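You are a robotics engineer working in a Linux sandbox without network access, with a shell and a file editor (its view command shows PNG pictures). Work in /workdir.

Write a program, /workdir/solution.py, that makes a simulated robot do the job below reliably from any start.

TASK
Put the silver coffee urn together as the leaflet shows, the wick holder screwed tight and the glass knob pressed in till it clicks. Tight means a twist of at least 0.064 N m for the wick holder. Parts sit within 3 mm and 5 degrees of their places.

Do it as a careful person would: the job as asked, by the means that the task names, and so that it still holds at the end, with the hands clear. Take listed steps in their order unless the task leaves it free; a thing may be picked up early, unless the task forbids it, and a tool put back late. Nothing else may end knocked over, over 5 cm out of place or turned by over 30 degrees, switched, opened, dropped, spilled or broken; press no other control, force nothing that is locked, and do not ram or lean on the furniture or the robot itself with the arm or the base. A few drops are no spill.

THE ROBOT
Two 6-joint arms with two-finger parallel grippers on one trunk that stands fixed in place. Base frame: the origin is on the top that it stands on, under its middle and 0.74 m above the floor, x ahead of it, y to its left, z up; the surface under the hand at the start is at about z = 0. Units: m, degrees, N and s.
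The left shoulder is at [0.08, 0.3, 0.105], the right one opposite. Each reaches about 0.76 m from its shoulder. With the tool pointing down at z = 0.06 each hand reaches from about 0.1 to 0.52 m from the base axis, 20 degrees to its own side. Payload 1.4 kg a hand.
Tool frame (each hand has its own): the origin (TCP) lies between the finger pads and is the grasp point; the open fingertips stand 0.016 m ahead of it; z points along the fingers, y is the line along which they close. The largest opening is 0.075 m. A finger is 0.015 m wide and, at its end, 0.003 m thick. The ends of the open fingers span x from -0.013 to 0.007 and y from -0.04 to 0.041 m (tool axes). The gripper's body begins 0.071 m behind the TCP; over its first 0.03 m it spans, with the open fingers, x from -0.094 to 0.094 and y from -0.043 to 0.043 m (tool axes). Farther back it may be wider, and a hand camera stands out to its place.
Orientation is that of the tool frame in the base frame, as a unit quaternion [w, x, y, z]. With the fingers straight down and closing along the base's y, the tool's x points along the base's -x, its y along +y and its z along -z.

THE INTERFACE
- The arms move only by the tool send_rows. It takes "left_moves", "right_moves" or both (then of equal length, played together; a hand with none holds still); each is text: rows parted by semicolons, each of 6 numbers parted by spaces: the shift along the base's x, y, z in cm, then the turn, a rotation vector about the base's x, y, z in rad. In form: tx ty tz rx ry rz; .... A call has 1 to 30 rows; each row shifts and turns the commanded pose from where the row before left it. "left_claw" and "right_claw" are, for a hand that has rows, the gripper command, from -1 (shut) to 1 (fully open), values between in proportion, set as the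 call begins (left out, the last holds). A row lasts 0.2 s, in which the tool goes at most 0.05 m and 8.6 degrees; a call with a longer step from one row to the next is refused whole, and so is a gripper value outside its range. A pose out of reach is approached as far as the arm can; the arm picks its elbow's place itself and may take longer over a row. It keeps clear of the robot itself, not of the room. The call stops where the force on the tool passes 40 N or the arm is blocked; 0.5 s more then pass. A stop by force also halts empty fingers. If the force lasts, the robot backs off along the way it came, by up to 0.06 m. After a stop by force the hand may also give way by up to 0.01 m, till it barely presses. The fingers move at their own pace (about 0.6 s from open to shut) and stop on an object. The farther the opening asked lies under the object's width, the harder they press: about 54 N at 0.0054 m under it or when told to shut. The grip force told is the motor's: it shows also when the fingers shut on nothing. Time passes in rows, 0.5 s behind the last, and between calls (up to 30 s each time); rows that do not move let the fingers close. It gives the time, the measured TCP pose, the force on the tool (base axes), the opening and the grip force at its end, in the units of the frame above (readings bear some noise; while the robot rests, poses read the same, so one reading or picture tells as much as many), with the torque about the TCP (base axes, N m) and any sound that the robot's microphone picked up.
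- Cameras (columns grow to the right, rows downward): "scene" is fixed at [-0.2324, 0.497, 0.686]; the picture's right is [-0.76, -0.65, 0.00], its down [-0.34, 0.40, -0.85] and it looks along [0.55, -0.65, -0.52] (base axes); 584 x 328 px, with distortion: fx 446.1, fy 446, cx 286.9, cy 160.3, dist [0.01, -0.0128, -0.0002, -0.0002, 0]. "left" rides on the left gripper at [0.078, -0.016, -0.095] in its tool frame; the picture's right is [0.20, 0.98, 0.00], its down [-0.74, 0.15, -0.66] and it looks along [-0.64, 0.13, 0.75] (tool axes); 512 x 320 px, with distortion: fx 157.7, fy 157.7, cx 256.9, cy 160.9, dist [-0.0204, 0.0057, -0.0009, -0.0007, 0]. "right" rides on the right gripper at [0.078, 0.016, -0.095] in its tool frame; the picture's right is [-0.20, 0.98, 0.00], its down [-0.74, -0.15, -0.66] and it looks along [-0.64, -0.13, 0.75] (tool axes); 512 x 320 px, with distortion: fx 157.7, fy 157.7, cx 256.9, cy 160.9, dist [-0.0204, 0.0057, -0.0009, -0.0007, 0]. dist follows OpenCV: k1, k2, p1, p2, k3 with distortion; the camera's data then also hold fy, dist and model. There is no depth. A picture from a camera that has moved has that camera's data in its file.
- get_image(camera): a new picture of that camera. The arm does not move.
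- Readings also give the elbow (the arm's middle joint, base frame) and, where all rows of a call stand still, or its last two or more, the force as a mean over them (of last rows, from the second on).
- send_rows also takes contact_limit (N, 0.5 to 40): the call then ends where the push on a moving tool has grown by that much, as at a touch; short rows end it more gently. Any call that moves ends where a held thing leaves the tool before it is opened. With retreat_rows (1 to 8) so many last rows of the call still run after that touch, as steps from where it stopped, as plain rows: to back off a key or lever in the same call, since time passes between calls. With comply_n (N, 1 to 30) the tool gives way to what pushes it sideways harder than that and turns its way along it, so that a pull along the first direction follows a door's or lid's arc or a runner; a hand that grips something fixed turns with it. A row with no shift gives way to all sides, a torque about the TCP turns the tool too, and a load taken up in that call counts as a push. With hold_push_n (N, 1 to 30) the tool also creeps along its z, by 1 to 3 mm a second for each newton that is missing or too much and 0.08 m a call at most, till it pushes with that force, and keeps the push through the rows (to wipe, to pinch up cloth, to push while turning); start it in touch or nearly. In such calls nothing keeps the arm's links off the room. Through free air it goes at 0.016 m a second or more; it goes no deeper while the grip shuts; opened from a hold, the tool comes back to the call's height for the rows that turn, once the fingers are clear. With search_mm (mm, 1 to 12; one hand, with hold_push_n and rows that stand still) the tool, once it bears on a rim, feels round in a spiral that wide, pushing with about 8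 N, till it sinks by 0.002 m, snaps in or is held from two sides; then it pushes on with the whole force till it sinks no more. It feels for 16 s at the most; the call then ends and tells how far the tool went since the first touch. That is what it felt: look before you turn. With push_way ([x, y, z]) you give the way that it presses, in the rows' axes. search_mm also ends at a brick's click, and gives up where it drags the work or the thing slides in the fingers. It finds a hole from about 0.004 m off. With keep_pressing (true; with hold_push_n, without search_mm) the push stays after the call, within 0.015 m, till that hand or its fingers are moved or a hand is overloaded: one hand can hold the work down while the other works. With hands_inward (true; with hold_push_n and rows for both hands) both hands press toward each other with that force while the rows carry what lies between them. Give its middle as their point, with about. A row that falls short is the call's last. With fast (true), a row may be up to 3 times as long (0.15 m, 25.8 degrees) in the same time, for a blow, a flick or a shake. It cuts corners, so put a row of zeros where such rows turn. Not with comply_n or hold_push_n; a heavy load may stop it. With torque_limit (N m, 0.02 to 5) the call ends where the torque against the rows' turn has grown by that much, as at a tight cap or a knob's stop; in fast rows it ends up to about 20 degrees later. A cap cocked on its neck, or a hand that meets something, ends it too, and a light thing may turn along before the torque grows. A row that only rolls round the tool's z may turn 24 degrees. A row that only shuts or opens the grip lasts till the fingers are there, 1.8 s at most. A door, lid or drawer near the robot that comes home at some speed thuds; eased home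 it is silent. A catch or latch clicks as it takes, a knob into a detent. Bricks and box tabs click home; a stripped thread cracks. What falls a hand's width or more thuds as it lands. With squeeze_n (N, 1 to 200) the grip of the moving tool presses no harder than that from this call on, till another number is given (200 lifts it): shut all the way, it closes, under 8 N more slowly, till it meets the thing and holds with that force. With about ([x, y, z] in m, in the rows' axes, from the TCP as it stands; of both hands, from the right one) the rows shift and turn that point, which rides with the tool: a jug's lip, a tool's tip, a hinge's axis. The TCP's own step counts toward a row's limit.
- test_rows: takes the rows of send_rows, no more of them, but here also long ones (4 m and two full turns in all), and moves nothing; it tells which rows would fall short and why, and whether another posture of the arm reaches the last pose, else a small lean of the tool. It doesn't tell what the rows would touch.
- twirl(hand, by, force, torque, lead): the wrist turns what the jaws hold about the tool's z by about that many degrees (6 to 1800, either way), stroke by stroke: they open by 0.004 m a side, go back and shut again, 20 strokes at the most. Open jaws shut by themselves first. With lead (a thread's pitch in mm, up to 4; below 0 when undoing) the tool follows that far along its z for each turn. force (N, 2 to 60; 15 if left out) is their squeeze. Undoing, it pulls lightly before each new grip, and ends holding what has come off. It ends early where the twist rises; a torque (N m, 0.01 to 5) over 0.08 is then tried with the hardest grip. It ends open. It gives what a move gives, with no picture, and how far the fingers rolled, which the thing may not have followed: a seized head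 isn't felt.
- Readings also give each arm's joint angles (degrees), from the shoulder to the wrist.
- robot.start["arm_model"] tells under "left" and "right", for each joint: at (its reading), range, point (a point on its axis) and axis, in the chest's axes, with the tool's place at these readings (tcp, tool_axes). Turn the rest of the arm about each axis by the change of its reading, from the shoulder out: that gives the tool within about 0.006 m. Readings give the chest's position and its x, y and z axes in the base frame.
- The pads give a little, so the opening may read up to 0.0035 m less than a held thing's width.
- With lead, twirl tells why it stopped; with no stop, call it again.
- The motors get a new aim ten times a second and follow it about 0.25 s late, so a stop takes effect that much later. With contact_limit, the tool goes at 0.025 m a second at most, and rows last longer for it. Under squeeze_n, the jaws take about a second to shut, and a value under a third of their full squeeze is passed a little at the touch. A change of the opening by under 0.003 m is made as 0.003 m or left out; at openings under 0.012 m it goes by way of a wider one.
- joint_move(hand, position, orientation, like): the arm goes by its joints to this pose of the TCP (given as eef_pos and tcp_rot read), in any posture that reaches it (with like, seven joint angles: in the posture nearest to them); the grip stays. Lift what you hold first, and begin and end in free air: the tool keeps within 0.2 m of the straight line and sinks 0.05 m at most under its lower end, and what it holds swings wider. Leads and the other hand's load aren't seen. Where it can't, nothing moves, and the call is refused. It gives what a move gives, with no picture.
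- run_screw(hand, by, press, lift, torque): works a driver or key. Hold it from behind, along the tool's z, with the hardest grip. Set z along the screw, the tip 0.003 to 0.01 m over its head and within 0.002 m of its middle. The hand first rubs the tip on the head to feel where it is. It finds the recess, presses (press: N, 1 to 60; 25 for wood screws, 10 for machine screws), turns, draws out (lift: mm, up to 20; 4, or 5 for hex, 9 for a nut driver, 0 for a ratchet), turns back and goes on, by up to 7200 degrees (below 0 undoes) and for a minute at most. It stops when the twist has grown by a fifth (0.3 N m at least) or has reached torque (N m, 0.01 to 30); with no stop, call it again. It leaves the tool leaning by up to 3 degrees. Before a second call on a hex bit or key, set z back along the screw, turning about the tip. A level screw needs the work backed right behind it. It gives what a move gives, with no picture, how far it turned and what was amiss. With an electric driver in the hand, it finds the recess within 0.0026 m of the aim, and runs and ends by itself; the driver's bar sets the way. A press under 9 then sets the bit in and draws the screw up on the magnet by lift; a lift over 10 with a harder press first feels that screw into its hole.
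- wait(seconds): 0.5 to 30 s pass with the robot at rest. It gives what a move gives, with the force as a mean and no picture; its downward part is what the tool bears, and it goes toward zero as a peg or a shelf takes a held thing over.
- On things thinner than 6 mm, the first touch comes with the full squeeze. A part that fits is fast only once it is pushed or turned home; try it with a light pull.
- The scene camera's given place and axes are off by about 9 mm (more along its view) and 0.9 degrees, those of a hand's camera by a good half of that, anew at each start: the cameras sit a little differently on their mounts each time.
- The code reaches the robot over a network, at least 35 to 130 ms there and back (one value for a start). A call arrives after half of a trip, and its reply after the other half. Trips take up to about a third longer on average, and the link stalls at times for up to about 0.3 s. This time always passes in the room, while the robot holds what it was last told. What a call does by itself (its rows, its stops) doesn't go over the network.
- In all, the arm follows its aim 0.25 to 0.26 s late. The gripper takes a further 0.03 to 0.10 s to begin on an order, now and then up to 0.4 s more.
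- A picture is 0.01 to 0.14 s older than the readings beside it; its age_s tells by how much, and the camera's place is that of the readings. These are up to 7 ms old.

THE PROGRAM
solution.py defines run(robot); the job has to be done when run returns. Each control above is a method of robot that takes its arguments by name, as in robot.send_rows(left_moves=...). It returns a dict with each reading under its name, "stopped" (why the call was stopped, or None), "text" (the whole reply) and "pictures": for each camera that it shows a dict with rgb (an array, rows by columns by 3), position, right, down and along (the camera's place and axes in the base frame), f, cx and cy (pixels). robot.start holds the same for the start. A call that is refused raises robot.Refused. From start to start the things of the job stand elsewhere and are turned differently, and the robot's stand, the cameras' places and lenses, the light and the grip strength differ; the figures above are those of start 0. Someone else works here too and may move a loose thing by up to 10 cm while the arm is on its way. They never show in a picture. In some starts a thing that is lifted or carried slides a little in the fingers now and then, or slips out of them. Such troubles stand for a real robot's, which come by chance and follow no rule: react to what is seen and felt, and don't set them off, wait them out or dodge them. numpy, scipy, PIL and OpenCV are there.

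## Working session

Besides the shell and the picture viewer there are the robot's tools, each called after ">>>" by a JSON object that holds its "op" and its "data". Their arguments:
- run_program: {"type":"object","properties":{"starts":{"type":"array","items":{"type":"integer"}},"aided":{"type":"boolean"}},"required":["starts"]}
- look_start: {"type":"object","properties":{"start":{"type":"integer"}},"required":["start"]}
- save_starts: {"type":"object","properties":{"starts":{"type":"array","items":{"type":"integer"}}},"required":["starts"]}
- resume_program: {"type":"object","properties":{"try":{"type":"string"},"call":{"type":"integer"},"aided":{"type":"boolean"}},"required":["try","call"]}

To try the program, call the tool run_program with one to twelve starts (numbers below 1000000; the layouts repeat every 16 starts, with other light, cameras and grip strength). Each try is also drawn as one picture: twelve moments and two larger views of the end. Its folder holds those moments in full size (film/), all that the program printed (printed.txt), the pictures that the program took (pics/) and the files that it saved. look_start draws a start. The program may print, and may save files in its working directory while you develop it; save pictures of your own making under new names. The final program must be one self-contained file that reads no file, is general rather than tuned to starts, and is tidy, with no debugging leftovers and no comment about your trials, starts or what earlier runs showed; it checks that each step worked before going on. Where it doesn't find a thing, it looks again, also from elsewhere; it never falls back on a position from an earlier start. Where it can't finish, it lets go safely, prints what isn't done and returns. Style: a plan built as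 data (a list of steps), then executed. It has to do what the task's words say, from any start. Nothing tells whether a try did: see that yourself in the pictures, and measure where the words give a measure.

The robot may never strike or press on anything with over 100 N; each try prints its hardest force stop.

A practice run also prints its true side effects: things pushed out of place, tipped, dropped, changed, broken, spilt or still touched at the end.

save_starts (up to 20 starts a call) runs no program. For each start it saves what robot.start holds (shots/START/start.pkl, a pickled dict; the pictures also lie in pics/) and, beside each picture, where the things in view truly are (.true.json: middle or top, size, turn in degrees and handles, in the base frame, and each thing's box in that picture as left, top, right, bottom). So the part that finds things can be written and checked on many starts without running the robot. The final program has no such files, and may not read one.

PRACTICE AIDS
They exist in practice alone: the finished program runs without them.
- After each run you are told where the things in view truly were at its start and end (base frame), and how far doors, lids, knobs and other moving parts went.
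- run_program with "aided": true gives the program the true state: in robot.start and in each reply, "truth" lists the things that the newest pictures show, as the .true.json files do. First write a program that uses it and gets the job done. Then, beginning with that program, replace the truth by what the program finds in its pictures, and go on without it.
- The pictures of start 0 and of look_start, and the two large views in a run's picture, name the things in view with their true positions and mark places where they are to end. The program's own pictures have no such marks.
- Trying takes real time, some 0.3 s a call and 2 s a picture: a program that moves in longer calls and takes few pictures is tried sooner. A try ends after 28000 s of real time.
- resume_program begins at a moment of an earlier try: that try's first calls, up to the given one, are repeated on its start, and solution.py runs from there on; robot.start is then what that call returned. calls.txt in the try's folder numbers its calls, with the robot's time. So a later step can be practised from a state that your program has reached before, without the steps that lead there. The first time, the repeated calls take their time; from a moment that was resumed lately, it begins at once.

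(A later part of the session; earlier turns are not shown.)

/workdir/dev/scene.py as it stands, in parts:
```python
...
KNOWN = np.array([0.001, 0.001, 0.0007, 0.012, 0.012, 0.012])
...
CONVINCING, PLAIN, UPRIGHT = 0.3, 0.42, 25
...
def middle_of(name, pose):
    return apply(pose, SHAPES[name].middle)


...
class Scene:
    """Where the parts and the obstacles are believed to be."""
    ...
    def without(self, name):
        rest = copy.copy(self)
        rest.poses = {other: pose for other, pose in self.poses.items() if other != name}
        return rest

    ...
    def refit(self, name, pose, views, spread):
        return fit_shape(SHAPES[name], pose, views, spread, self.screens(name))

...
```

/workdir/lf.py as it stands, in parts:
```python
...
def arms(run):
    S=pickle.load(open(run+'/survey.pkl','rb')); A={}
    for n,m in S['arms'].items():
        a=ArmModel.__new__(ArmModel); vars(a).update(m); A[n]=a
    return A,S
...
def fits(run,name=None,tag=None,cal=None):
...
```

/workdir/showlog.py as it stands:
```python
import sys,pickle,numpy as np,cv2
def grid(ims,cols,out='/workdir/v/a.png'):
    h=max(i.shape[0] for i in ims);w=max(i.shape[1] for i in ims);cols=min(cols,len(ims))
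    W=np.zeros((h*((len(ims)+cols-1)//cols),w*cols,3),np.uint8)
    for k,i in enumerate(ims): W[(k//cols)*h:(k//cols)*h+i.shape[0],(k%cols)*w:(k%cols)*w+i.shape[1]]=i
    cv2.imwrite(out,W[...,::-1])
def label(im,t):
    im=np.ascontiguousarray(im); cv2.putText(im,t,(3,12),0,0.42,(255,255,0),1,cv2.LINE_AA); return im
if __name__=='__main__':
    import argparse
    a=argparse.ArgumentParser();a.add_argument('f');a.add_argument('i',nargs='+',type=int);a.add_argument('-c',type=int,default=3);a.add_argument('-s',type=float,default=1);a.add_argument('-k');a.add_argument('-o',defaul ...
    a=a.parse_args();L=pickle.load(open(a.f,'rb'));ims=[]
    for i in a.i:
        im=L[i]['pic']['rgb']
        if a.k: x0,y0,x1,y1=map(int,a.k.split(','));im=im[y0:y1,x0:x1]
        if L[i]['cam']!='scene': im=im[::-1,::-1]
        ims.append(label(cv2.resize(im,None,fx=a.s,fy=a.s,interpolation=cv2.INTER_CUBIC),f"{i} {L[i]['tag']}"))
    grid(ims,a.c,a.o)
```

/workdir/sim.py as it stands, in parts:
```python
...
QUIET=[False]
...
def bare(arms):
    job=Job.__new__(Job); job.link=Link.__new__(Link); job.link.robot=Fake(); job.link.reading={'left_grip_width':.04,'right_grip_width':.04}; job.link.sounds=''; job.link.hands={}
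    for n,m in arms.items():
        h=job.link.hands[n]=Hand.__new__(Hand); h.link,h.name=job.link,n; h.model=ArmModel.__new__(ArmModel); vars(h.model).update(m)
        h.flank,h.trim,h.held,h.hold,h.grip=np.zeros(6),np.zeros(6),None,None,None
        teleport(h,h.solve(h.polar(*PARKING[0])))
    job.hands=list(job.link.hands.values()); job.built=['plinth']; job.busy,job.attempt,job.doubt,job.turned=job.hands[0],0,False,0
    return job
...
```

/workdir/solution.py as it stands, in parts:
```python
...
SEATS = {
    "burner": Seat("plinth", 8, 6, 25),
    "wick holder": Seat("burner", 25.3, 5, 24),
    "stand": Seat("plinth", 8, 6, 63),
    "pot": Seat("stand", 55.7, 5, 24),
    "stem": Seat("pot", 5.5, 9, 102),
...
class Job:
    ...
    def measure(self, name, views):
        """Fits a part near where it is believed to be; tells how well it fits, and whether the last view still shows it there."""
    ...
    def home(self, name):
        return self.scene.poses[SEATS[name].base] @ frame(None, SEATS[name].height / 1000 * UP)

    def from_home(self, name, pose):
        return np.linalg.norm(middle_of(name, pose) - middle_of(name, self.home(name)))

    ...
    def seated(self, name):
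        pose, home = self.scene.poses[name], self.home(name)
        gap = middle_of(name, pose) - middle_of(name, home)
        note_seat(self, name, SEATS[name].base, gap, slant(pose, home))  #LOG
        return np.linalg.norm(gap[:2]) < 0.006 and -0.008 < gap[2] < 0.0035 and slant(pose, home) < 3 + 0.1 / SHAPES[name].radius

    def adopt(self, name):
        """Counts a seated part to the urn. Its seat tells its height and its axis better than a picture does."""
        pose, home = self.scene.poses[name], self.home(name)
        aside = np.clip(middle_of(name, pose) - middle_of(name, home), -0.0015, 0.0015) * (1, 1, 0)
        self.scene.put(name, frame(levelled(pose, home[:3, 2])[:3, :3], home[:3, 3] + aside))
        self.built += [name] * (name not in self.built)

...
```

```bash
cd /workdir; cat dev/shapes.py dev/hand.py
```

```text
from grip import *  #DEV

# -------------------------------------------------------------- part shapes
# Half sections (radius, height, and how well the corner shows as a line), in mm, anticlockwise.
SECTIONS = {
    "plinth": [[(0, 0, 0), (60.6, 0, 0), (61.3, 5.1, 1), (59.2, 8, 0), (43.3, 8, 0), (43.3, 11.8, 1), (41.4, 14, 1), (25.1, 14, 1),
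                (23.1, 11.8, 1), (23, 8, 0), (0, 8, 0)]],
    "burner": [[(0, 0, 0), (22.4, 0, 0.7), (22.3, 16.6, 0.5), (20.2, 18.7, 0), (5, 20.7, 0), (4.7, 30, 0.5), (0, 30.1, 0)]],
    "wick holder": [[(0, 0, 0), (13, 0, 0.7), (13.1, 10, 1), (4.5, 13, 0), (4.5, 16, 0), (3.8, 16, 0), (3.8, 20.7, 0), (0, 21, 0)]],
    "stand": [[(44.2, 0, 0), (49.4, 0, 0), (49, 5.3, 1), (43.8, 5.5, 1)],
              [(30.3, 49, 0), (35.4, 49.3, 0), (36, 62, 1), (32, 62, 0.5), (30.5, 59.5, 1)]],
    "pot": [[(0, 0, 0), (29.8, 0, 0), (30, 5, 0), (35.7, 5, 0), (41.4, 22, 0), (42, 77, 0), (43.5, 78.3, 0), (42.9, 80, 0),
             (42.9, 86.7, 1), (39.7, 86.6, 1), (39.8, 18, 0), (30, 12, 0), (18.8, 3, 1), (0, 3, 0)]],
    "stem": [[(0, 0, 0), (17.3, 0.7, 0), (18, 3, 1), (2.6, 11, 0), (2.6, 37.5, 0), (8.4, 37.8, 0), (9, 40, 1), (2.6, 40, 0),
              (2.6, 87, 0), (1.1, 90, 0), (0, 90, 0)]],
    "basket": [[(3, 0, 0), (29.7, 0, 0.7), (30, 32, 1), (28.1, 32, 1), (28, 2, 0), (6.4, 2, 0), (6.5, 32, 1), (3.1, 32, 1)]],
    "spreader": [[(3, 0, 0), (30.8, 0, 0), (31.1, 3, 1), (6.5, 3, 0), (6.5, 13, 1), (3, 13, 1)]],
    "lid": [[(0, 0, 0), (38.7, 0, 0), (39, 4, 0), (43, 4.2, 0), (43.5, 6.8, 1), (13.2, 22.2, 0), (13.4, 32.8, 1), (9.9, 32.8, 1),
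             (9.5, 24, 0), (0, 24, 0)]],
    "knob": [[(0, 0, 0), (8.2, 0, 0), (8.2, 7, 0), (13.3, 7, 0), (13.3, 20, 0), (8.2, 27, 0), (0, 27, 0)]],
}
# Legs, handles and tap: thickness (radius), bearings about the axis, and middle line (radius, height).
TUBES = {
    "stand": [(2.8, (45, 135, 225, 315), [(38, 52), (40.5, 46), (44.5, 38), (44, 28), (43, 18), (45, 11), (46.5, 5)])],
    "pot": [(3.3, (90, 270), [(44.5, 71), (51, 76), (55, 79), (63, 76), (66, 68), (65, 57.5), (61, 50), (54, 42), (45, 36)]),
            (3.0, (0,), [(44, 23.5), (62, 23), (70, 20), (73, 14)]),
            (2.2, (0,), [(56.5, 28), (56.5, 42.5)])],
}
FOLD = {"stand": 90, "pot": 360}


def along_line(corners, spacing):
    """Evenly spaced points on a polyline, and its direction there."""
    run = np.r_[0, np.cumsum(np.linalg.norm(np.diff(corners, axis=0), axis=1))]
    marks = np.linspace(0, run[-1], int(run[-1] / spacing) + 2)
    points = np.column_stack([np.interp(marks, run, column) for column in np.transpose(corners)])
    way = np.gradient(points, axis=0)
    return points, way / np.linalg.norm(way, axis=1, keepdims=True)


class Shape:
    """A solid of revolution about z, with the tubes that stand out from it."""

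    def __init__(self, name):
        loops = [np.array(loop, float) * (0.001, 0.001, 1) for loop in SECTIONS[name]]
        self.corner, self.marked = np.vstack(loops)[:, :2], np.vstack(loops)[:, 2]
        self.side = np.vstack([np.roll(loop, -1, 0) - loop for loop in loops])[:, :2]
        self.length = np.linalg.norm(self.side, axis=1)
        self.normal = self.side[:, ::-1] * (1, -1) / self.length[:, None]
        before = np.concatenate([np.roll(block, 1) for block in np.split(np.arange(len(self.side)), np.cumsum([len(l) for l in loops])[:-1])])
        self.normal_before = self.normal[before]
        self.convex = np.sum(self.normal_before * self.side, 1) < 0
        self.real = self.corner[:, 0] + np.abs(self.side[:, 0]) > 0
        self.radius, self.height = self.corner.max(0)
        self.middle, self.glass = np.array([0, 0, self.height / 2]), name == "knob"

        tubes = [np.zeros((0, 7))]
        for thickness, bearings, line in TUBES.get(name, ()):
            for bearing in bearings:
                points, way = along_line(np.insert(np.array(line) / 1000, 1, 0, axis=1) @ rot("z", -bearing), 0.003)
                tubes.append(np.column_stack([points, way, np.full(len(points), thickness / 1000)]))
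        self.tube, self.tube_way, self.tube_radius = np.split(np.vstack(tubes), (3, 6), axis=1)

        solid = np.zeros((800, 400), np.uint8)
        cv2.fillPoly(solid, [np.int32(16 * (loop[:, :2] / 0.0005 + (0, 300))) for loop in loops], 1, shift=4)
        self.field = 0.0005 * (ndimage.distance_transform_edt(1 - solid) - ndimage.distance_transform_edt(solid))
        flat = np.vstack([along_line(loop[:, :2], 0.012)[0] for loop in loops] + [self.corner[self.convex]])
        self.skin = np.vstack([[r * rot("z", angle)[0] + z * UP for angle in np.linspace(0, 360, int(r / 0.002) + 1, endpoint=False)]
                               for r, z in flat] + [self.tube[::2]])
        self.skin_radius = np.r_[np.zeros(len(self.skin) - len(self.tube[::2])), self.tube_radius[::2, 0]]

    def distance(self, points):
        """From points in the shape's frame to its surface; below zero inside."""
        cell = np.array([points[:, 2] / 0.0005 + 300, np.hypot(points[:, 0], points[:, 1]) / 0.0005])
        gap = ndimage.map_coordinates(self.field, cell, order=1, mode="nearest")
        near = np.flatnonzero(gap < 0.06)
        if len(self.tube) and len(near):
            gap[near] = np.minimum(gap[near], np.min(cdist(points[near], self.tube[::2]) - self.tube_radius[::2, 0], 1))
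        return gap

    def resting_tilts(self):
        """The tilts at which the solid can lie on a flat top."""
        hull = ConvexHull(np.vstack([self.corner, self.corner * (-1, 1)]))
        lengths = np.linalg.norm(np.diff(hull.points[hull.simplices], axis=1)[:, 0], axis=1)
        return sorted({round(np.degrees(np.arccos(-face[1]))) for face in hull.equations[lengths > 0.0075]})

    def safe_tilt(self):
        """The tilt from which the solid surely settles on its foot."""
        return max(20, 0.7 * np.degrees(np.arctan2(self.corner[self.corner[:, 1] < 0.001, 0].max(), self.height / 2)))

    def laid(self, axes, spot):
        """The pose, with these axes, in which the solid has its middle over a spot and just touches it."""
        middle = axes @ self.middle
        return frame(axes, spot - (middle[0], middle[1], np.min(self.skin @ axes[2] - self.skin_radius)))

    def blocks(self, points, eye):
        """Which of the lines from points to an eye (both in the shape's frame) pass through the solid."""
        ray = (eye - points)[:, None, :]
        corner, side, (nr, nz) = self.corner[self.real], self.side[self.real], self.normal[self.real].T
        p = points[:, None, :]
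        level, climb = nr * corner[:, 0] + nz * (corner[:, 1] - p[..., 2]), nz * ray[..., 2]
        a = nr**2 * np.sum(ray[..., :2]**2, -1) - climb**2
        b = nr**2 * np.sum(ray[..., :2] * p[..., :2], -1) + level * climb
        c = nr**2 * np.sum(p[..., :2]**2, -1) - level**2
        root = np.sqrt(np.maximum(b * b - a * c, 0))
        t = (-b + np.stack([root, -root])) / np.where(np.abs(a) < 1e-14, 1e-14, a)
        hit = p + t[..., None] * ray
        dr, dz = np.hypot(hit[..., 0], hit[..., 1]) - corner[:, 0], hit[..., 2] - corner[:, 1]
        along = (dr * side[:, 0] + dz * side[:, 1]) / np.sum(side**2, 1)
        return np.any((t > 0) & (t < 1) & (along >= 0) & (along <= 1) & (np.abs(dr * nr + dz * nz) < 1e-5), (0, 2))

    def edges(self, eye, spacing):
        """Points, tangents and weights of the outline and of the marked corners that an eye sees."""
        range_, bearing = np.hypot(eye[0], eye[1]), np.arctan2(eye[1], eye[0])
        rings = np.flatnonzero((self.corner[:, 0] > 0.002) & (self.convex | (self.marked > 0)))
        counts = np.maximum(2 * np.pi * self.corner[rings, 0] / spacing, 8).astype(int)
        ring = np.repeat(rings, counts)
        turn = np.concatenate([(np.arange(n) + 0.5) * 2 * np.pi / n for n in counts])
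        sight = np.column_stack([range_ * np.cos(turn), np.full(len(turn), eye[2])]) - self.corner[ring]
        front, front_before = np.sum(sight * self.normal[ring], 1) > 0, np.sum(sight * self.normal_before[ring], 1) > 0
        weight = np.where(front != front_before, 1.0 * self.convex[ring], self.marked[ring] * front)
        lift = self.normal[ring] + self.normal_before[ring]

        nr, nz = self.normal.T
        grazing = (nr * self.corner[:, 0] - nz * (eye[2] - self.corner[:, 1])) / np.where(np.abs(nr * range_) < 1e-9, 1e-9, nr * range_)
        walls = np.flatnonzero((np.abs(grazing) < 0.97) & (nr > 0.01) & self.real)
        counts = np.rint(self.length[walls] / spacing).astype(int)
        wall = np.tile(np.repeat(walls, counts), 2)
        share = np.tile(np.concatenate([np.zeros(0)] + [(np.arange(n) + 0.5) / n for n in counts]), 2)
        wall_turn = np.arccos(grazing[wall]) * np.repeat([1, -1], len(wall) // 2)

        turn = bearing + np.r_[turn, wall_turn]
        out = np.column_stack([np.cos(turn), np.sin(turn)])

        def spun(flat):
            return np.column_stack([out * flat[:, :1], flat[:, 1]])
        points = spun(np.vstack([self.corner[ring], self.corner[wall] + share[:, None] * self.side[wall]]))
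        tangents = spun(np.vstack([0 * lift, self.side[wall] / self.length[wall, None]]))
        tangents[:len(ring), :2] = out[:len(ring), ::-1] * (-1, 1)
        weight = np.r_[weight, np.ones(len(wall))]
        keep = np.flatnonzero(weight > 0)
        keep = keep[~self.blocks((points + 0.0003 * spun(np.vstack([lift, self.normal[wall]])))[keep], eye)]
        return points[keep], tangents[keep], weight[keep]

    def tube_edges(self, eye):
        """Points and tangents of the tubes' outlines."""
        aside = np.cross(self.tube_way, eye - self.tube)
        aside *= self.tube_radius / np.linalg.norm(aside, axis=1, keepdims=True)
        points, tangents = np.vstack([self.tube + aside, self.tube - aside]), np.vstack([self.tube_way] * 2)
        keep = ~self.blocks(points, eye)
        return points[keep], tangents[keep]


SHAPES = {name: Shape(name) for name in SECTIONS}
MASS = {"burner": 0.06, "wick holder": 0.01, "stand": 0.13, "pot": 0.32, "stem": 0.03, "basket": 0.05, "spreader": 0.02, "lid": 0.085, "knob": 0.02}
from glass import *  #DEV

# --------------------------------------------------------------------- arms
WIDEST = 0.075
STIFFNESS = np.array([1.4, 1.4, 1.4, 0.175, 0.175, 0.175])
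ROW_GRAIN = np.repeat([0.0001, np.radians(0.01)], 3)
# A fading tremor (degrees) that frees the joints from their friction while it hardly moves the tool.
TREMOR = np.outer(np.r_[np.linspace(0.8, 0.2, 10), 0] * (-1.0)**np.arange(11), (0.6, 1, -1, 1, -1, 1))


class Trouble(Exception):
    """A step did not go as planned."""


class NoWay(Trouble):
    """An arm can't get to a place."""


class Link:
    """The robot's calls, its last reading and the sounds that it has heard."""

    def __init__(self, robot):
        self.robot, self.reading, self.sounds = robot, robot.start, ""
        self.hands = {name: Hand(self, name) for name in SIDE}

    def send(self, **order):
        try:
            self.reading = self.listen(self.robot.send_rows(**order))
        except self.robot.Refused as refusal:
            raise Trouble(f"a move is refused: {refusal}") from refusal
        for hand in self.hands.values():
            hand.update()
        return self.reading

    def picture(self, camera):
        return self.listen(self.robot.get_image(camera=camera))["pictures"][camera]

    @property
    def clicked(self):
        return "snap" in self.sounds or "click" in self.sounds

    def listen(self, reply):
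        self.sounds += f" {reply.get('heard', '')}"
        return reply


class Hand:
    """One arm: where it truly is, what it holds, and the moves that it can make."""

    def __init__(self, link, name):
        self.link, self.name, self.model = link, name, ArmModel(name, link.reading)
        self.motors = motor_angles(link.reading, name)
        self.aim, self.command = self.motors.copy(), forward(name, self.motors)
        self.flank, self.trim = np.zeros(6), np.zeros(6)
        self.held, self.hold, self.grip = None, None, None

    def update(self):
        motors = motor_angles(self.link.reading, self.name)
        moved = motors - self.motors
        self.motors, self.flank = motors, np.clip(self.flank + np.where(np.abs(moved) > 0.08, moved / 0.14, 0), -1, 1)

    @property
    def load(self):
        return (MASS[self.held], apply(self.hold, SHAPES[self.held].middle)) if self.held else NO_LOAD

    @property
    def joints(self):
        return self.motors + self.model.bend(gravity_torques(self.name, self.motors, self.load), self.flank)

    @property
    def tool(self):
        return self.pose_at(self.joints)

    @property
    def width(self):
        return self.link.reading[self.name + "_grip_width"]

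    @property
    def lag(self):
        """How far the tool is from its command."""
        return pose_gap(forward(self.name, self.motors), forward(self.name, self.aim))

    @property
    def twist(self):
        return self.link.reading[self.name + "_ft_torque"][2]

    @property
    def holds(self):
        """Whether the opening is that of the grip."""
        span = self.grip.span / 1000
        return max(span - 0.0045, span / 2) < self.width < span + 0.004

    def pose_at(self, joints):
        return self.model.foot @ forward(self.name, joints)

    def room(self, joints):
        """Degrees left to the nearest joint stop."""
        motors = joints - self.model.params[OFFSET]
        return np.min([motors - JOINT_RANGE[:, 0], JOINT_RANGE[:, 1] - motors])

    def solve(self, tool, room=1.0):
        joints = solve_joints(self.name, inverse(self.model.foot) @ tool)
        return joints if joints is not None and self.room(joints) >= room else None

    def reach(self, tool):
        joints = self.solve(tool, 0)
        if joints is None:
            raise Trouble(f"a pose is out of the {self.name} arm's reach")
        return joints

    def bearing(self, point):
        x, y, _ = np.asarray(point) - arm_base(self.name)
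        return np.degrees(np.arctan2(y, x))

    def distance(self, pose):
        return np.linalg.norm((pose[:3, 3] - arm_base(self.name))[:2])

    def polar(self, inward, radius, height, turn, pitch, roll=0.0):
        """A tool pose about the arm's base, mirrored for the two sides."""
        sign = -SIDE[self.name]
        place = arm_base(self.name) * (1, 1, 0) + rot("z", sign * inward) @ (radius, 0, height)
        return frame(tool_axes(sign * (inward + turn), pitch) @ rot("z", sign * roll), place)

    def arc(self, start, end, step=0.025):
        """Joint angles from start to end, in steps of one row."""
        poses = [forward(self.name, q) for q in np.linspace(start, end, 5)]
        gaps = np.array([pose_gap(a, b) for a, b in zip(poses, poses[1:])])
        rows = 4 * max(np.linalg.norm(gaps[:, :3], axis=1).max() / step, np.linalg.norm(gaps[:, 3:], axis=1).max() / (4 * step))
        return list(np.linspace(start, end, int(rows) + 2)[1:])

    def line(self, start, end, step=0.008):
        """Joint angles that take the tool straight from pose to pose, or None."""
        gap = pose_gap(end, start)
        shares = np.linspace(0, 1, int(max(np.linalg.norm(gap[:3]) / step, np.linalg.norm(gap[3:]) / 0.08)) + 2)[1:]
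        path = [self.solve(frame(from_rotvec(s * gap[3:]) @ start[:3, :3], start[:3, 3] + s * gap[:3]), 0) for s in shares]
        return None if any(q is None for q in path) else path

    def aim_for(self, joints):
        """The command under which the arm comes to rest at these true joint angles."""
        torques = gravity_torques(self.name, joints, self.load)
        droop = (torques - gravity_torques(self.name, joints, NO_LOAD)) / STIFFNESS
        return joints - self.model.bend(torques, 0) - droop + self.trim

    def rows(self, aims):
        """The rows that lead through these motor angles, and the commanded pose that they end in."""
        command, rows = self.command, []
        for aim in aims:
            step = np.rint(pose_gap(forward(self.name, aim), command) / ROW_GRAIN) * ROW_GRAIN
            command = frame(from_rotvec(step[3:]) @ command[:3, :3], command[:3, 3] + step[:3])
            rows.append(" ".join(f"{value:.7f}" for value in step * np.repeat([100, 1], 3)))
        return {self.name + "_moves": ";".join(rows)}, command

    def allows(self, start, end):
        """Whether the robot would let the arm go from start to end, so near to its own body."""
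        aims = np.vstack([np.linspace(self.aim, self.aim_for(start), 11)[1:], np.linspace(self.aim_for(start), self.aim_for(end), 11)[1:]])
        verdict = self.link.robot.test_rows(**self.rows(aims)[0])["text"]
        return all(int(row) <= 10 for row in re.findall(r"\d+", verdict.split("(")[0]))

    def send(self, aims, width=None, **options):
        """Commands motor angles row by row."""
        rows, command = self.rows(aims)
        if width is not None:
            options[self.name + "_claw"] = 2 * min(width, WIDEST) / WIDEST - 1
        reply = self.link.send(**rows, **options)
        self.aim, self.command = np.array(aims[-1]), command
        note_call(self, rows | options)  #LOG
        if reply["stopped"] or "out of reach" in reply["text"]:
            self.aim, self.command = self.motors.copy(), forward(self.name, self.motors)
            raise Trouble(f"the {self.name} arm has stopped: {reply['stopped']}") if reply["stopped"] else NoWay(f"the {self.name} arm falls short")

    def follow(self, path, **options):
        if path is None:
            raise Trouble("a pose is out of the arm's reach")
        aims = [self.aim_for(joints) for joints in path]
        aims = self.arc(self.aim, aims[0], 0.033)[:-1] + aims
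        for first in range(0, len(aims), 30):
            self.send(aims[first:first + 30], **options)

    def steer(self, goal, **options):
        self.follow(self.line(self.tool, goal), **options)

    def glide(self, goal):
        """A short, slow move that ends with the joints free of friction; returns what is left to the goal."""
        aim = self.aim_for(self.reach(goal))
        way = self.arc(self.aim, aim, 0.005)[-19:]
        with suppress(NoWay):
            self.send(way[:-1] + list(aim + TREMOR))
            self.flank = np.zeros(6)
        return pose_gap(goal, self.tool)[:3]

    def settle(self, goal, tolerance=0.0005, tries=6):
        """Trims the command until the tool stands at the goal."""
        for attempt in range(tries):
            gap = self.glide(goal)
            if np.linalg.norm(gap * (1, 1, 0.5)) < tolerance or np.linalg.norm(gap) > 0.012:
                break
            self.trim += (0.5 if attempt else 0.9) * (self.reach(goal) - self.joints)
        return gap

    def leaning(self, joints, push):
        """By how much the motors have to be commanded on for the tool to push straight down (N)."""
        return np.degrees(jacobian(self.name, joints, forward(self.name, joints)[:3, 3])[2]) * -push / STIFFNESS

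    def ease(self):
        """Takes the command back to where the tool is, which a stop does as well."""
        with suppress(Trouble):
            self.send(self.arc(self.aim, self.motors, 0.01))

    def jaws(self, width, **options):
        self.send([self.aim], width, **options)

    def look(self):
        return prepare(View(self.link.picture(self.name), self.model, self.motors, self.flank, self.load, self.width))
```

```bash
cd /workdir; cat dev/fit.py dev/harness.py lf.py sim.py; ls runs | tail -30 | tr '\n' ' '
```

```text
from shapes import *  #DEV

# ------------------------------------------------------------- pose fitting
def gradients(picture, blur, factor, least):
    """The products of a picture's gradients, in units of what stands out from its grain."""
    smooth = cv2.GaussianBlur(picture, (0, 0), blur)
    dx, dy = cv2.Scharr(smooth, -1, 1, 0) / 32, cv2.Scharr(smooth, -1, 0, 1) / 32
    tensor = np.dstack([(dx * dx).sum(2), (dx * dy).sum(2), (dy * dy).sum(2)])
    return tensor / np.float32(factor * np.percentile(tensor[..., 0] + tensor[..., 2], 30) + least)


def prepare(view):
    """Adds the gripper's mask, and the gradients of colour and of hue. Hue still shows an edge that lies in the shade."""
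    rgb = view.rgb.astype(np.float32)
    grey = rgb.mean(2, keepdims=True)
    view.hidden = gripper_mask(view)
    view.tensor = gradients(rgb, 0.6, 9, 25) + gradients(100 * (rgb - grey) / (grey + 20), 1.0, 100, 10)
    return view


def edge_strength(view, pixels, normals):
    """How strongly the colour changes across, rather than along, a line through the pixels."""
    xx, xy, yy = np.moveaxis(cv2.remap(view.tensor, pixels.astype(np.float32), None, cv2.INTER_CUBIC), -1, 0)
    nx, ny = normals[..., 0], normals[..., 1]
    across = xx * nx * nx + 2 * xy * nx * ny + yy * ny * ny
    return np.sqrt(np.maximum(across - 3 * (xx + yy - across), 0))


def outline(shape, pose, view, eye, screens=()):
    """Edge points of a shape that a camera at eye can see; screens are other solids in the base frame."""
    local = apply(inverse(pose), eye[:3, 3])
    points, tangents, weight = shape.edges(local, 2.5 * np.linalg.norm(local - shape.middle) / view.focal[0])
    ahead = apply(inverse(eye) @ pose, points)
    keep = view.sees(view.pixels(ahead), 3) & (ahead[:, 2] > 0.02)
    for other, place in screens:
        to_other = inverse(place) @ view.pose
        sight, centre = unit(ahead.mean(0)) if keep.any() else UP, apply(inverse(to_other), other.middle)
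        if keep.any() and np.linalg.norm(np.cross(sight, centre)) < 2 * (other.radius + other.height + shape.radius):
            keep[keep] = ~other.blocks(apply(to_other, ahead[keep]), to_other[:3, 3])
    return points[keep], tangents[keep], weight[keep]


def in_sight(shape, pose, view, eye, screens):
    """Whether the most of a shape's outline is clear of other solids."""
    return len(outline(shape, pose, view, eye, screens)[0]) > 0.6 * len(outline(shape, pose, view, eye)[0]) + 4


def drawn(view, to_camera, points, tangents):
    """Pixels of edge points, and the edge's normals in the picture."""
    ahead = apply(to_camera, points)
    pixels = view.pixels(ahead)
    run = view.pixels(ahead + 1e-5 * tangents @ to_camera[:3, :3].T) - pixels
    return pixels, run[:, ::-1] * (1, -1) / (np.linalg.norm(run, axis=1, keepdims=True) + 1e-12)


def match_edges(view, to_camera, points, tangents, reach):
    """For each model point: the edge's normal in the picture, the way (px) to the best edge near it, and its merit."""
    pixels, normals = drawn(view, to_camera, points, tangents)
    steps = np.arange(-np.ceil(5 * reach) - 1, np.ceil(5 * reach) + 2) / 2
    probes = pixels[:, None] + steps[:, None] * normals[:, None]
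    strength = edge_strength(view, probes, normals[:, None]) * view.sees(probes, 0)
    left, mid, right = strength[:, :-2], strength[:, 1:-1], strength[:, 2:]
    way = steps[1:-1] + 0.25 * (left - right) / np.minimum(left - 2 * mid + right, -1e-6)
    merit = np.where((mid > left) & (mid >= right), mid**2 / (1 + mid**2) * np.exp(-0.5 * np.minimum((way / reach)**2, 50)), 0)
    rows, best = np.arange(len(points)), merit.argmax(1)
    return normals, np.clip(way[rows, best], steps[0], steps[-1]), merit[rows, best]


class Fit:
    """A shape's pose, drawn to the edges in some views and held back by a prior."""

    def __init__(self, shape, pose, views, spread, screens=(), held=False, reaches=(2.5, 1.8, 1.2, 0.9, 0.7, 0.7)):
        eyes = [view.arm.mount if held else view.pose for view in views]
        firmness = np.diag(spread**-2.0)
        self.pose, drift = pose, np.zeros(6)
        for k, reach in enumerate(reaches):
            if k % 3 == 0:
                outlines = [outline(shape, self.pose, view, eye, screens) for view, eye in zip(views, eyes)]
            centre = apply(self.pose, shape.middle)
            self.info, pull = firmness.copy(), -firmness @ drift
            self.merits, self.sizes = np.zeros(len(views)), np.zeros(len(views))
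            for i, (view, eye, (points, tangents, weight)) in enumerate(zip(views, eyes, outlines)):
                if len(points) < 6:
                    continue
                normals, way, merit = match_edges(view, inverse(eye) @ self.pose, points, tangents, reach)
                placed = apply(self.pose, points)
                ahead = apply(inverse(eye), placed)
                slope = np.column_stack([normals, -np.sum(normals * ahead[:, :2], 1) / ahead[:, 2]]) * view.focal[0] / ahead[:, 2:]
                slope = slope @ eye[:3, :3].T
                slope = np.hstack([slope, np.cross(placed - centre, slope)])
                trust = weight * merit / (reach + 0.3)**2
                self.info += slope.T @ (slope * trust[:, None])
                pull += slope.T @ (trust * way)
                self.merits[i], self.sizes[i] = weight @ merit, weight.sum()
            step = np.linalg.solve(self.info, pull)
            drift += step
            self.pose = frame(from_rotvec(step[3:]), centre + step[:3]) @ frame(None, -centre) @ self.pose
        self.score = self.merits.sum() / (self.sizes.sum() + 10)


def fit_turn(shape, pose, views, angles):
    """The pose turned about its axis, by one of the angles, so that its tubes lie on edges."""
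    def score(angle):
        found, seen = 0.0, 10.0
        for view in views:
            to_camera = inverse(view.pose) @ pose @ frame(rot("z", angle))
            points, tangents = shape.tube_edges(inverse(to_camera)[:3, 3])
            if len(points):
                pixels, normals = drawn(view, to_camera, points, tangents)
                strength, shown = edge_strength(view, pixels[None], normals[None])[0], view.sees(pixels)
                found, seen = found + shown @ (strength**2 / (1 + strength**2)), seen + shown.sum()
        return found / seen
    best = max(angles, key=score)
    return pose @ frame(rot("z", max(best + np.arange(-2, 2.1, 0.5), key=score)))
from job import *  #DEV
import pickle, os, sys, time, traceback
np.set_printoptions(precision=1, suppress=True, linewidth=200, legacy='1.25')
LOG = open('log.txt', 'w'); os.makedirs('ov', exist_ok=True)
TRUE = {'plinth':'urn plinth','burner':'spirit burner','wick holder':'wick holder','stand':'urn stand','pot':'urn pot','stem':'pump stem','basket':'coffee basket','spreader':'spreader plate','lid':'urn lid','knob':'glass knob'}
class Spy:
    def __init__(s, robot, calls=0):
        s.robot, s.start, s.Refused, s.calls = robot, robot.start, robot.Refused, calls; s.truth = {}; s.time = 0; s.see(robot.start)
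    def see(s, r):
        s.time = r.get('time_s', s.time)
        for t in r.get('truth', None) or []: s.truth[t['name']] = dict(t, call=s.calls)
        return r
    def __getattr__(s, k):
        f = getattr(s.robot, k)
        def call(**kw):
            r = f(**kw); s.calls += 1; return s.see(r)
        return call
SPY = None; FITS = []
def note(*a): print(f'[{SPY.calls} {SPY.time:.0f}s]', ' '.join(' '.join(map(str, a)).split(' ')).replace('   ', ' ').replace('  ', ' '), file=LOG, flush=True)
USUAL = {'stopped','text','time_s','pictures','truth','chest position','chest axes'}
def note_call(hand, options):
    r = hand.link.reading; n = hand.name
    extra = {k: v for k, v in r.items() if k not in USUAL and not k.startswith(('left_', 'right_')) and 'allow a turn' not in k}
    extra = {k: v for k, v in extra.items() if not k.startswith(('stopped in', 'stops so far'))}
    if extra or r['stopped'] or 'leant' in r['text']: note('  !!', r['stopped'], extra, 'LEANT' * ('leant' in r['text']))
    print(SPY.calls, n, 'rows', options[n + '_moves'].count(';') + 1, {k: v for k, v in options.items() if 'moves' not in k}, 'tcp', hand.tool[:3, 3] * 1000, 'lag', hand.lag[:3] * 1000, 'F', r[n + '_force'], 'T', r[n + '_ft_torque'], 'w', r[n + '_grip_width'], r[n + '_grasp_force'], file=CALLS, flush=True)
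    with open('calls.pkl', 'ab') as f: pickle.dump(dict(call=SPY.calls, hand=n, aim=hand.aim, motors=hand.motors, wrench=np.r_[r[n + '_force'], r[n + '_ft_torque']], stopped=r['stopped'], held=hand.held), f)
CALLS = open('moves.txt', 'w')
def note_gap(hand, goal):
    r = hand.link.reading; n = hand.name
    note('   gap', pose_gap(hand.tool, goal)[:3] * 1000, 'lag', hand.lag[:3] * 1000, 'F', r[n + '_force'], 'T', r[n + '_ft_torque'], 'w', r[n + '_grip_width'])
def peek(*names):
    if SPY.truth: SPY.get_image(camera='scene'); note('      ', *[truth_of(n) for n in names])
def weigh(hand):
    hand.glide(hand.tool); q = hand.joints
    unit_ = (gravity_torques(hand.name, q, (1, hand.load[1])) - gravity_torques(hand.name, q, NO_LOAD)) / STIFFNESS
    lag = hand.motors - hand.aim
    return round(float(unit_ @ lag / (unit_ @ unit_)), 3), np.round(lag, 2).tolist(), np.round(unit_, 1).tolist()
def truth_of(name):
    t = SPY.truth.get(TRUE[name])
    return '' if not t else f"true@{t['call']} {np.array(t['centre']) * 1000} yaw {t['yaw']} tilt {t['tilt']}"
def overlay(v, shape, pose, eye, text, size=256):
    c = apply(inverse(eye) @ pose, shape.middle); p = v.pixels(c); h = max(30, 1.3 * np.hypot(shape.radius, shape.height / 2) * v.focal[0] / max(c[2], .03)); s = size / (2 * h)
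    A = np.array([[-s, 0, size / 2 + s * p[0]], [0, -s, size / 2 + s * p[1]]])
    im = cv2.warpAffine((255 * (v.rgb / 255.)**.8).astype(np.uint8), A, (size, size), flags=cv2.INTER_CUBIC)
    P, T, w = outline(shape, pose, v, eye)
    if len(P):
        m = match_edges(v, inverse(eye) @ pose, P, T, 0.8)[2]
        for q, mm in zip(v.pixels(apply(inverse(eye) @ pose, P)) @ A[:, :2].T + A[:, 2], m): cv2.circle(im, tuple(np.int32(q * 8)), 6, (int(255 * (1 - mm)), int(255 * min(1, mm * 1.5)), 0), -1, cv2.LINE_AA, 3)
    cv2.putText(im, text, (3, 12), 0, 0.42, (255, 255, 0), 1, cv2.LINE_AA)
    return im
def slim(v): return {k: x for k, x in vars(v).items() if k not in ('tensor', 'clues', 'usable', 'hidden', 'arm')} | dict(hand=v.arm.name)
def note_fit(job, tag, name, fit, views, before):
    held = tag == 'held'; g = pose_gap(fit.pose, before)
    note(tag, name, 'score %.2f' % fit.score, (fit.merits / (fit.sizes + 10) * 100).round(), 'at', fit.pose[:3, 3] * 1000, 'tilt %.1f' % slant(fit.pose), 'moved', g[:3] * 1000, np.degrees(g[3:]), '' if held else truth_of(name))
    k = len(FITS); FITS.append(k)
    for i, v in enumerate(views):
        cv2.imwrite(f'ov/{SPY.calls:04d}_{k:03d}_{i}.jpg', overlay(v, SHAPES[name], fit.pose, v.arm.mount if held else v.pose, f'{SPY.calls} {tag} {name} {fit.score:.2f}')[..., ::-1])
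    with open('fits.pkl', 'ab') as f: pickle.dump(dict(call=SPY.calls, tag=tag, name=name, pose=fit.pose, before=before, views=[slim(v) for v in views], poses=dict(job.scene.poses), truth=dict(SPY.truth), table=job.scene.table,
        held={h.name: (h.held, h.hold) for h in job.hands}), f)
def note_knob(job, views, pose, score, lead):
    if SPY.truth: SPY.get_image(camera='scene')
    note('KNOB tilt %.0f bearing %.0f score %.3f lead %.3f' % (slant(pose), np.degrees(np.arctan2(pose[1, 2], pose[0, 2])), score, lead), middle_of('knob', pose) * 1000, 'dist', np.array([np.linalg.norm(v.pose[:3, 3] - middle_of('knob', pose)) for v in views]) * 1000, truth_of('knob'))
    with open('fits.pkl', 'ab') as f: pickle.dump(dict(call=SPY.calls, tag='study', name='knob', pose=pose, before=job.scene.poses['knob'], views=[slim(v) for v in views], poses=dict(job.scene.poses), truth=dict(SPY.truth), table=job.scene.table), f)
def note_survey(job, views):
    for n, p in job.scene.poses.items(): note(' ', n, middle_of(n, p) * 1000, 'tilt %.1f' % slant(p), truth_of(n))
    pickle.dump(dict(views=[slim(v) for v in views], arms={h.name: vars(h.model) for h in job.hands}, poses=job.scene.poses, table=job.scene.table, truth=dict(SPY.truth)), open('survey.pkl', 'wb'))
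def note_seat(job, name, base, gap, tilt):
    if np.linalg.norm(gap) < 0.03: note('SEAT', name, gap * 1000, 'tilt %.1f' % tilt, truth_of(name), '|', truth_of(base))
def checkpoint(job, tag, **extra):
    state = dict(calls=SPY.calls, extra=extra, scene=vars(job.scene), job={k: v for k, v in vars(job).items() if k not in ('link', 'scene', 'hands', 'busy')}, busy=job.busy.name, sounds=job.link.sounds,
                 hands={h.name: ({k: v for k, v in vars(h).items() if k not in ('link', 'model', 'grip')}, vars(h.model), h.grip and tuple(h.grip)) for h in job.hands}, truth=SPY.truth)
    try: pickle.dump(state, open(f'ck_{SPY.calls}.pkl', 'wb')); note('CHECKPOINT', tag)
    except Exception as e: note('no checkpoint', e)
def begin(robot, path=None):
    global SPY
    SPY = Spy(robot)
    if not path: return Job(SPY), {}
    state = pickle.load(open(path, 'rb')); SPY.calls = state['calls']; SPY.truth = state['truth']
    job = Job.__new__(Job); job.link = Link.__new__(Link); job.link.robot, job.link.reading = SPY, robot.start; job.link.hands = {}; job.link.sounds = ''
    job.scene = Scene(); vars(job.scene).update(state['scene']); vars(job).update(state['job'])
    for n, (h, m, g) in state['hands'].items():
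        hand = job.link.hands[n] = Hand.__new__(Hand); vars(hand).update(h); hand.grip = g and Grip(*g); hand.link = job.link; hand.model = ArmModel.__new__(ArmModel); vars(hand.model).update(m)
    job.hands = list(job.link.hands.values()); job.busy = job.link.hands[state['busy']]; job.link.sounds = state['sounds']
    return job, state['extra']
"""load fits.pkl / survey.pkl as Views"""
import sys,pickle,glob; sys.path.insert(0,'dev')
import scene as _s, builtins
from plan import *
import scene, scan, fit as fitm
scene.note=lambda *a:None
np.set_printoptions(precision=1,suppress=True,linewidth=200,legacy='1.25')
def arms(run):
    S=pickle.load(open(run+'/survey.pkl','rb')); A={}
    for n,m in S['arms'].items():
        a=ArmModel.__new__(ArmModel); vars(a).update(m); A[n]=a
    return A,S
def mk(d,A):
    v=View.__new__(View); vars(v).update(d); v.arm=A[d['hand']]; return prepare(v)
def fits(run,name=None,tag=None,cal=None):
    A,_=arms(cal or run); out=[]
    with open(run+'/fits.pkl','rb') as f:
        while True:
            try: r=pickle.load(f)
            except EOFError: break
            if (name is None or r['name']==name) and (tag is None or r['tag'] in tag):
                r['views']=[mk(d,A) for d in r['views']]; r['run']=run; out.append(r)
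    return out
def crop(v,img,c,h,size=192,interp=cv2.INTER_CUBIC):
    p=v.pixels(c); s=size/(2*h)
    A=np.array([[-s,0,size/2+s*p[0]],[0,-s,size/2+s*p[1]]])
    return cv2.warpAffine(img,A,(size,size),flags=interp),A
"""offline stand-in: a Job from a survey or checkpoint with an oracle that allows all"""
import sys,pickle,os,time; os.makedirs('/tmp/simcwd',exist_ok=True); sys.path.insert(0,'/workdir/dev'); here=os.getcwd(); os.chdir('/tmp/simcwd')
import harness; from harness import *
import scene as _sc, job as _jb, hand as _hd, plan as _pl
os.chdir(here)
QUIET=[False]
def _note(*a):
    if not QUIET[0]: print('   ',*a)
for m in (_sc,_jb,_hd,_pl):
    m.note=_note
    for k in ('note_fit','note_seat','note_gap','note_knob'): setattr(m,k,lambda *a:None)
class Fake:
    Refused=RuntimeError; start={}; tests=0
    def test_rows(s,**k): Fake.tests+=1; return {'text':'every row is in reach'}
def load(path):
    r=Fake(); r.start={'left_grip_width':.04,'right_grip_width':.04}
    return begin(r,path)[0]
def mkview(d,A):
    v=View.__new__(View); vars(v).update(d); v.arm=A[d['hand']]; return prepare(v)
def bare(arms):
    job=Job.__new__(Job); job.link=Link.__new__(Link); job.link.robot=Fake(); job.link.reading={'left_grip_width':.04,'right_grip_width':.04}; job.link.sounds=''; job.link.hands={}
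    for n,m in arms.items():
        h=job.link.hands[n]=Hand.__new__(Hand); h.link,h.name=job.link,n; h.model=ArmModel.__new__(ArmModel); vars(h.model).update(m)
        h.flank,h.trim,h.held,h.hold,h.grip=np.zeros(6),np.zeros(6),None,None,None
        teleport(h,h.solve(h.polar(*PARKING[0])))
    job.hands=list(job.link.hands.values()); job.built=['plinth']; job.busy,job.attempt,job.doubt,job.turned=job.hands[0],0,False,0
    return job
def teleport(h,q,width=None):
    h.motors=q-h.model.bend(gravity_torques(h.name,q,h.load),0); h.aim=h.motors.copy(); h.command=forward(h.name,h.motors)
    if width is not None: h.link.reading[h.name+'_grip_width']=width
def surveyed(run,fresh=False):
    S=pickle.load(open(run+'/survey.pkl','rb')); job=bare(S['arms']); cache='/tmp/stock_'+os.path.basename(run)+'.pkl'
    if fresh or not os.path.exists(cache):
        views=[mkview(d,{h.name:h.model for h in job.hands}) for d in S['views']]
        job.take_stock(views,calibrate([h.model for h in job.hands],views))
        pickle.dump((job.scene,job.places),open(cache,'wb'))
    job.scene,job.places=pickle.load(open(cache,'rb'))
    return job,S
027_start127 028_start133 028_start135 028_start151 028_start167 028_start183 029_start133 029_start135 029_start151 029_start167 030_start128 030_start129 030_start130 030_start131 030_start132 030_start134 030_start136 030_start138 030_start140 030_start141 031_start134 031_start144 031_start145 031_start146 031_start147 031_start149 031_start153 031_start155 031_start158 031_start159 
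```

```bash
cd /workdir; cat > s6.py <<'E'
import sys,glob
from sim import *
import lf
QUIET[0]=True
ORDER=list(SEATS)
def test(job,name,views,prev):
    sc=job.scene
    s=job.measure(name,views)
    pose=sc.poses[name]; home=job.home(name); gap=(middle_of(name,pose)-middle_of(name,home))*1000
    ok=s>CONVINCING and job.seated(name)
    bare_=sc.without(name).refit(prev,sc.poses[prev],views,KNOWN)
    return s,gap[2],ok,bare_.score
res={}
for run in sys.argv[1:]:
    R=lf.fits(run,None,('inspect',)); A,S=lf.arms(run)
    job=bare(S['arms']); job.scene=Scene(); job.scene.table=S['table']
    last={}
    for r in R:
        job.scene.poses=dict(r['poses'])
        n=r['name']
        if n in SEATS and job.from_home(n,r['pose'])<0.008 and n not in last: last[n]=r
    for prev,name in zip(ORDER,ORDER[1:]):
        if name not in ('stem','basket','spreader','lid') or name not in last or prev not in last: continue
        r=last[name]; job.scene.poses=dict(r['poses']); t=test(job,name,r['views'],prev)
        r=last[prev]; job.scene.poses=dict(r['poses']); job.scene.poses[prev]=r['pose']; job.built=[]; job.adopt(prev); job.scene.poses[name]=job.home(name); f=test(job,name,r['views'],prev)
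        res.setdefault(name,[]).append((run[-3:],t,f))
for n,L in res.items():
    print(n)
    for run,t,f in L: print('  ',run,'there: %.2f z %.1f %s bare %.2f'%t,'  | empty: %.2f z %.1f %s bare %.2f'%f)
E
time python3 s6.py runs/030_* runs/027_* 2>&1 | cut -c1-150 | head -90
```

```text
Traceback (most recent call last):
  File "/workdir/s6.py", line 15, in <module>
    R=lf.fits(run,None,('inspect',)); A,S=lf.arms(run)
  File "/workdir/lf.py", line 16, in fits
    A,_=arms(cal or run); out=[]
        ~~~~^^^^^^^^^^^^
  File "/workdir/lf.py", line 9, in arms
    S=pickle.load(open(run+'/survey.pkl','rb')); A={}
                  ~~~~^^^^^^^^^^^^^^^^^^^^^^^^
FileNotFoundError: [Errno 2] No such file or directory: 'runs/027_start115/survey.pkl'
real	0m41.666s
user	0m40.168s
sys	0m1.116s
```

```bash
cd /workdir; time python3 s6.py $(ls runs/030_*/survey.pkl runs/027_*/survey.pkl | xargs -n1 dirname) 2>&1 | cut -c1-150 | head -90
```

```text
stem
   112 there: 0.36 z -0.0 True bare 0.53   | empty: 0.16 z 0.0 False bare 0.53
   114 there: 0.52 z -0.8 True bare 0.65   | empty: 0.10 z 0.0 False bare 0.53
   116 there: 0.48 z -0.1 True bare 0.66   | empty: 0.15 z 0.0 False bare 0.55
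   117 there: 0.35 z 1.2 True bare 0.42   | empty: 0.11 z 0.0 False bare 0.56
   119 there: 0.40 z -0.0 True bare 0.58   | empty: 0.16 z 0.0 False bare 0.55
   124 there: 0.53 z -0.3 True bare 0.68   | empty: 0.28 z 0.0 False bare 0.61
   128 there: 0.39 z -0.5 True bare 0.46   | empty: 0.14 z 0.0 False bare 0.49
   129 there: 0.40 z -0.0 True bare 0.62   | empty: 0.17 z 0.0 False bare 0.60
   130 there: 0.44 z 0.0 True bare 0.64   | empty: 0.15 z 0.0 False bare 0.55
   131 there: 0.47 z -0.0 True bare 0.63   | empty: 0.27 z 0.0 False bare 0.60
   132 there: 0.53 z 0.3 True bare 0.61   | empty: 0.15 z 0.0 False bare 0.63
   136 there: 0.39 z 0.2 True bare 0.57   | empty: 0.18 z 0.0 False bare 0.48
   138 there: 0.43 z -1.3 True bare 0.64   | empty: 0.16 z 0.0 False bare 0.64
   140 there: 0.54 z -0.0 True bare 0.60   | empty: 0.22 z 0.0 False bare 0.61
   141 there: 0.51 z -0.2 True bare 0.66   | empty: 0.16 z 0.0 False bare 0.58
basket
   112 there: 0.56 z -0.1 True bare 0.22   | empty: 0.14 z 0.0 False bare 0.36
   114 there: 0.70 z -0.7 True bare 0.21   | empty: 0.15 z 0.0 False bare 0.50
   116 there: 0.74 z -0.3 True bare 0.23   | empty: 0.16 z 0.0 False bare 0.48
   117 there: 0.50 z 0.4 True bare 0.16   | empty: 0.13 z 0.0 False bare 0.32
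   119 there: 0.58 z -0.1 True bare 0.24   | empty: 0.12 z 0.0 False bare 0.40
   124 there: 0.68 z -0.8 True bare 0.26   | empty: 0.15 z 0.0 False bare 0.53
   128 there: 0.50 z -0.1 True bare 0.20   | empty: 0.11 z 0.0 False bare 0.36
   129 there: 0.69 z -0.7 True bare 0.30   | empty: 0.19 z 0.0 False bare 0.41
   130 there: 0.63 z -0.1 True bare 0.22   | empty: 0.11 z 0.0 False bare 0.43
   131 there: 0.58 z 0.4 True bare 0.25   | empty: 0.18 z 0.0 False bare 0.48
   132 there: 0.56 z -0.6 True bare 0.26   | empty: 0.12 z 0.0 False bare 0.50
   136 there: 0.55 z 0.1 True bare 0.20   | empty: 0.14 z 0.0 False bare 0.39
   138 there: 0.72 z -0.1 True bare 0.25   | empty: 0.16 z 0.0 False bare 0.42
   140 there: 0.66 z -0.2 True bare 0.21   | empty: 0.17 z 0.0 False bare 0.54
   141 there: 0.64 z -0.6 True bare 0.24   | empty: 0.12 z 0.0 False bare 0.52
spreader
   112 there: 0.62 z 0.1 True bare 0.26   | empty: 0.50 z -3.0 True bare 0.57
   114 there: 0.74 z -0.7 True bare 0.44   | empty: 0.49 z -0.3 True bare 0.70
   116 there: 0.78 z -0.8 True bare 0.41   | empty: 0.52 z -4.1 True bare 0.74
   117 there: 0.68 z 0.3 True bare 0.28   | empty: 0.51 z -2.4 True bare 0.52
   119 there: 0.69 z -0.1 True bare 0.31   | empty: 0.54 z -4.2 True bare 0.60
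   124 there: 0.64 z -0.6 True bare 0.44   | empty: 0.47 z -0.6 True bare 0.71
   128 there: 0.61 z 0.1 True bare 0.31   | empty: 0.50 z -3.5 True bare 0.51
   129 there: 0.78 z -1.0 True bare 0.39   | empty: 0.50 z -2.9 True bare 0.69
   130 there: 0.75 z -0.8 True bare 0.32   | empty: 0.53 z -2.4 True bare 0.63
   131 there: 0.73 z -0.0 True bare 0.32   | empty: 0.55 z -2.4 True bare 0.58
   132 there: 0.67 z -0.6 True bare 0.33   | empty: 0.56 z -2.5 True bare 0.56
   136 there: 0.66 z 0.2 True bare 0.26   | empty: 0.51 z -2.8 True bare 0.55
   138 there: 0.69 z -0.3 True bare 0.36   | empty: 0.46 z 0.0 True bare 0.72
   140 there: 0.69 z -0.4 True bare 0.36   | empty: 0.53 z -2.3 True bare 0.66
   141 there: 0.73 z -0.5 True bare 0.37   | empty: 0.52 z -4.6 True bare 0.65
lid
   112 there: 0.48 z 0.4 True bare 0.10   | empty: 0.34 z -1.3 False bare 0.63
   114 there: 0.67 z -0.4 True bare 0.04   | empty: 0.44 z -2.0 True bare 0.74
   116 there: 0.59 z -0.5 True bare 0.08   | empty: 0.41 z -3.2 True bare 0.79
   117 there: 0.51 z 0.3 True bare 0.09   | empty: 0.46 z -1.6 True bare 0.69
   119 there: 0.53 z -0.1 True bare 0.04   | empty: 0.35 z -1.1 True bare 0.70
   124 there: 0.65 z -0.1 True bare 0.17   | empty: 0.36 z -4.8 False bare 0.65
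   128 there: 0.51 z -0.3 True bare 0.09   | empty: 0.34 z -0.5 False bare 0.62
   129 there: 0.66 z -1.2 True bare 0.09   | empty: 0.45 z -0.2 False bare 0.79
   130 there: 0.66 z -0.6 True bare 0.05   | empty: 0.51 z -3.0 True bare 0.74
   131 there: 0.52 z 0.1 True bare 0.13   | empty: 0.40 z -3.3 True bare 0.73
   132 there: 0.50 z -0.3 True bare 0.08   | empty: 0.31 z -1.0 True bare 0.71
   136 there: 0.65 z -0.4 True bare 0.10   | empty: 0.48 z -3.0 True bare 0.66
   138 there: 0.63 z -1.3 True bare 0.10   | empty: 0.36 z -1.6 True bare 0.71
   140 there: 0.65 z -0.3 True bare 0.05   | empty: 0.39 z -2.0 True bare 0.69
   141 there: 0.54 z -0.7 True bare 0.09   | empty: 0.38 z -3.1 True bare 0.73
real	0m54.504s
user	0m53.369s
sys	0m0.747s
```

```bash
cd /workdir; cat ov.py | head -20; grep -h -B2 'SEAT stem' runs/027_start112/log.txt runs/027_start117/log.txt runs/030_start128/log.txt runs/030_start136/log.txt | cut -c1-170 | head -20
```

```text
import sys,glob,cv2
from showlog import grid
run=sys.argv[1]; lo,hi=(int(sys.argv[2]),int(sys.argv[3])) if len(sys.argv)>3 else (0,99999)
F=[f for f in sorted(glob.glob(run+'/ov/*.jpg')) if lo<=int(f.split('/')[-1][:4])<=hi]
grid([cv2.imread(f)[...,::-1] for f in F],int(sys.argv[4]) if len(sys.argv)>4 else 6); print(len(F))
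[437 614s]  free 0.39 tilt 1.9, seated 0.35
[437 614s] inspect stem score 0.35 [35. 30.] at [ 284.4 -297.9 67.8] tilt 1.2 moved [-3. -0.7 0.6] [-0.4 2.4 -0. ] true@437 [ 277. -304. 112.] yaw 114.0 tilt 0
[437 614s] SEAT stem [ 0.6 0.1 -0. ] tilt 0.0 true@437 [ 277. -304. 112.] yaw 114.0 tilt 0 | true@437 [ 291. -298. 107.] yaw 115.0 tilt 0
--
[505 657s]  free 0.35 tilt 0.6, seated 0.30
[505 657s] inspect stem score 0.35 [34. 29.] at [242.7 79.3 68.3] tilt 0.6 moved [ 0.5 -0.1 0.7] [-0.4 0.8 0. ] true@505 [239. 77. 112.] yaw -34.0 tilt 0
[505 657s] SEAT stem [-0.6 -0.6 1.2] tilt 0.7 true@505 [239. 77. 112.] yaw -34.0 tilt 0 | true@505 [253. 83. 107.] yaw 112.0 tilt 0
--
[456 562s]  free 0.39 tilt 2.5, seated 0.34
[456 562s] inspect stem score 0.39 [36. 35.] at [ 284.5 -295.5 67.4] tilt 2.5 moved [-1.5 1.9 -2. ] [2. 2.3 0.1] true@456 [ 276. -304. 112.] yaw 105.0 tilt 0
[456 562s] SEAT stem [ 0.7 0.5 -0.5] tilt 2.1 true@456 [ 276. -304. 112.] yaw 105.0 tilt 0 | true@456 [ 289. -295. 107.] yaw 127.0 tilt 0
--
[420 551s]  free 0.39 tilt 1.5, seated 0.39
[420 551s] inspect stem score 0.39 [33. 38.] at [218.4 86.3 67.2] tilt 1.4 moved [ 0. 0.3 -0.6] [-0.4 1.6 0. ] true@420 [219. 85. 112.] yaw 145.0 tilt 0
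[420 551s] SEAT stem [-0.1 0.5 0.2] tilt 0.0 true@420 [219. 85. 112.] yaw 145.0 tilt 0 | true@420 [229. 97. 107.] yaw 142.0 tilt 0
```

```bash
cd /workdir; python3 - <<'E'
import glob,cv2
from showlog import grid
F=[]
for r,c in (('027_start112',437),('027_start117',505),('030_start128',456),('030_start136',420)): F+=sorted(glob.glob(f'runs/{r}/ov/{c:04d}_*'))[:2]
grid([cv2.resize(cv2.imread(f)[...,::-1],(384,384)) for f in F],4)
E
```

```text
(no output)
```

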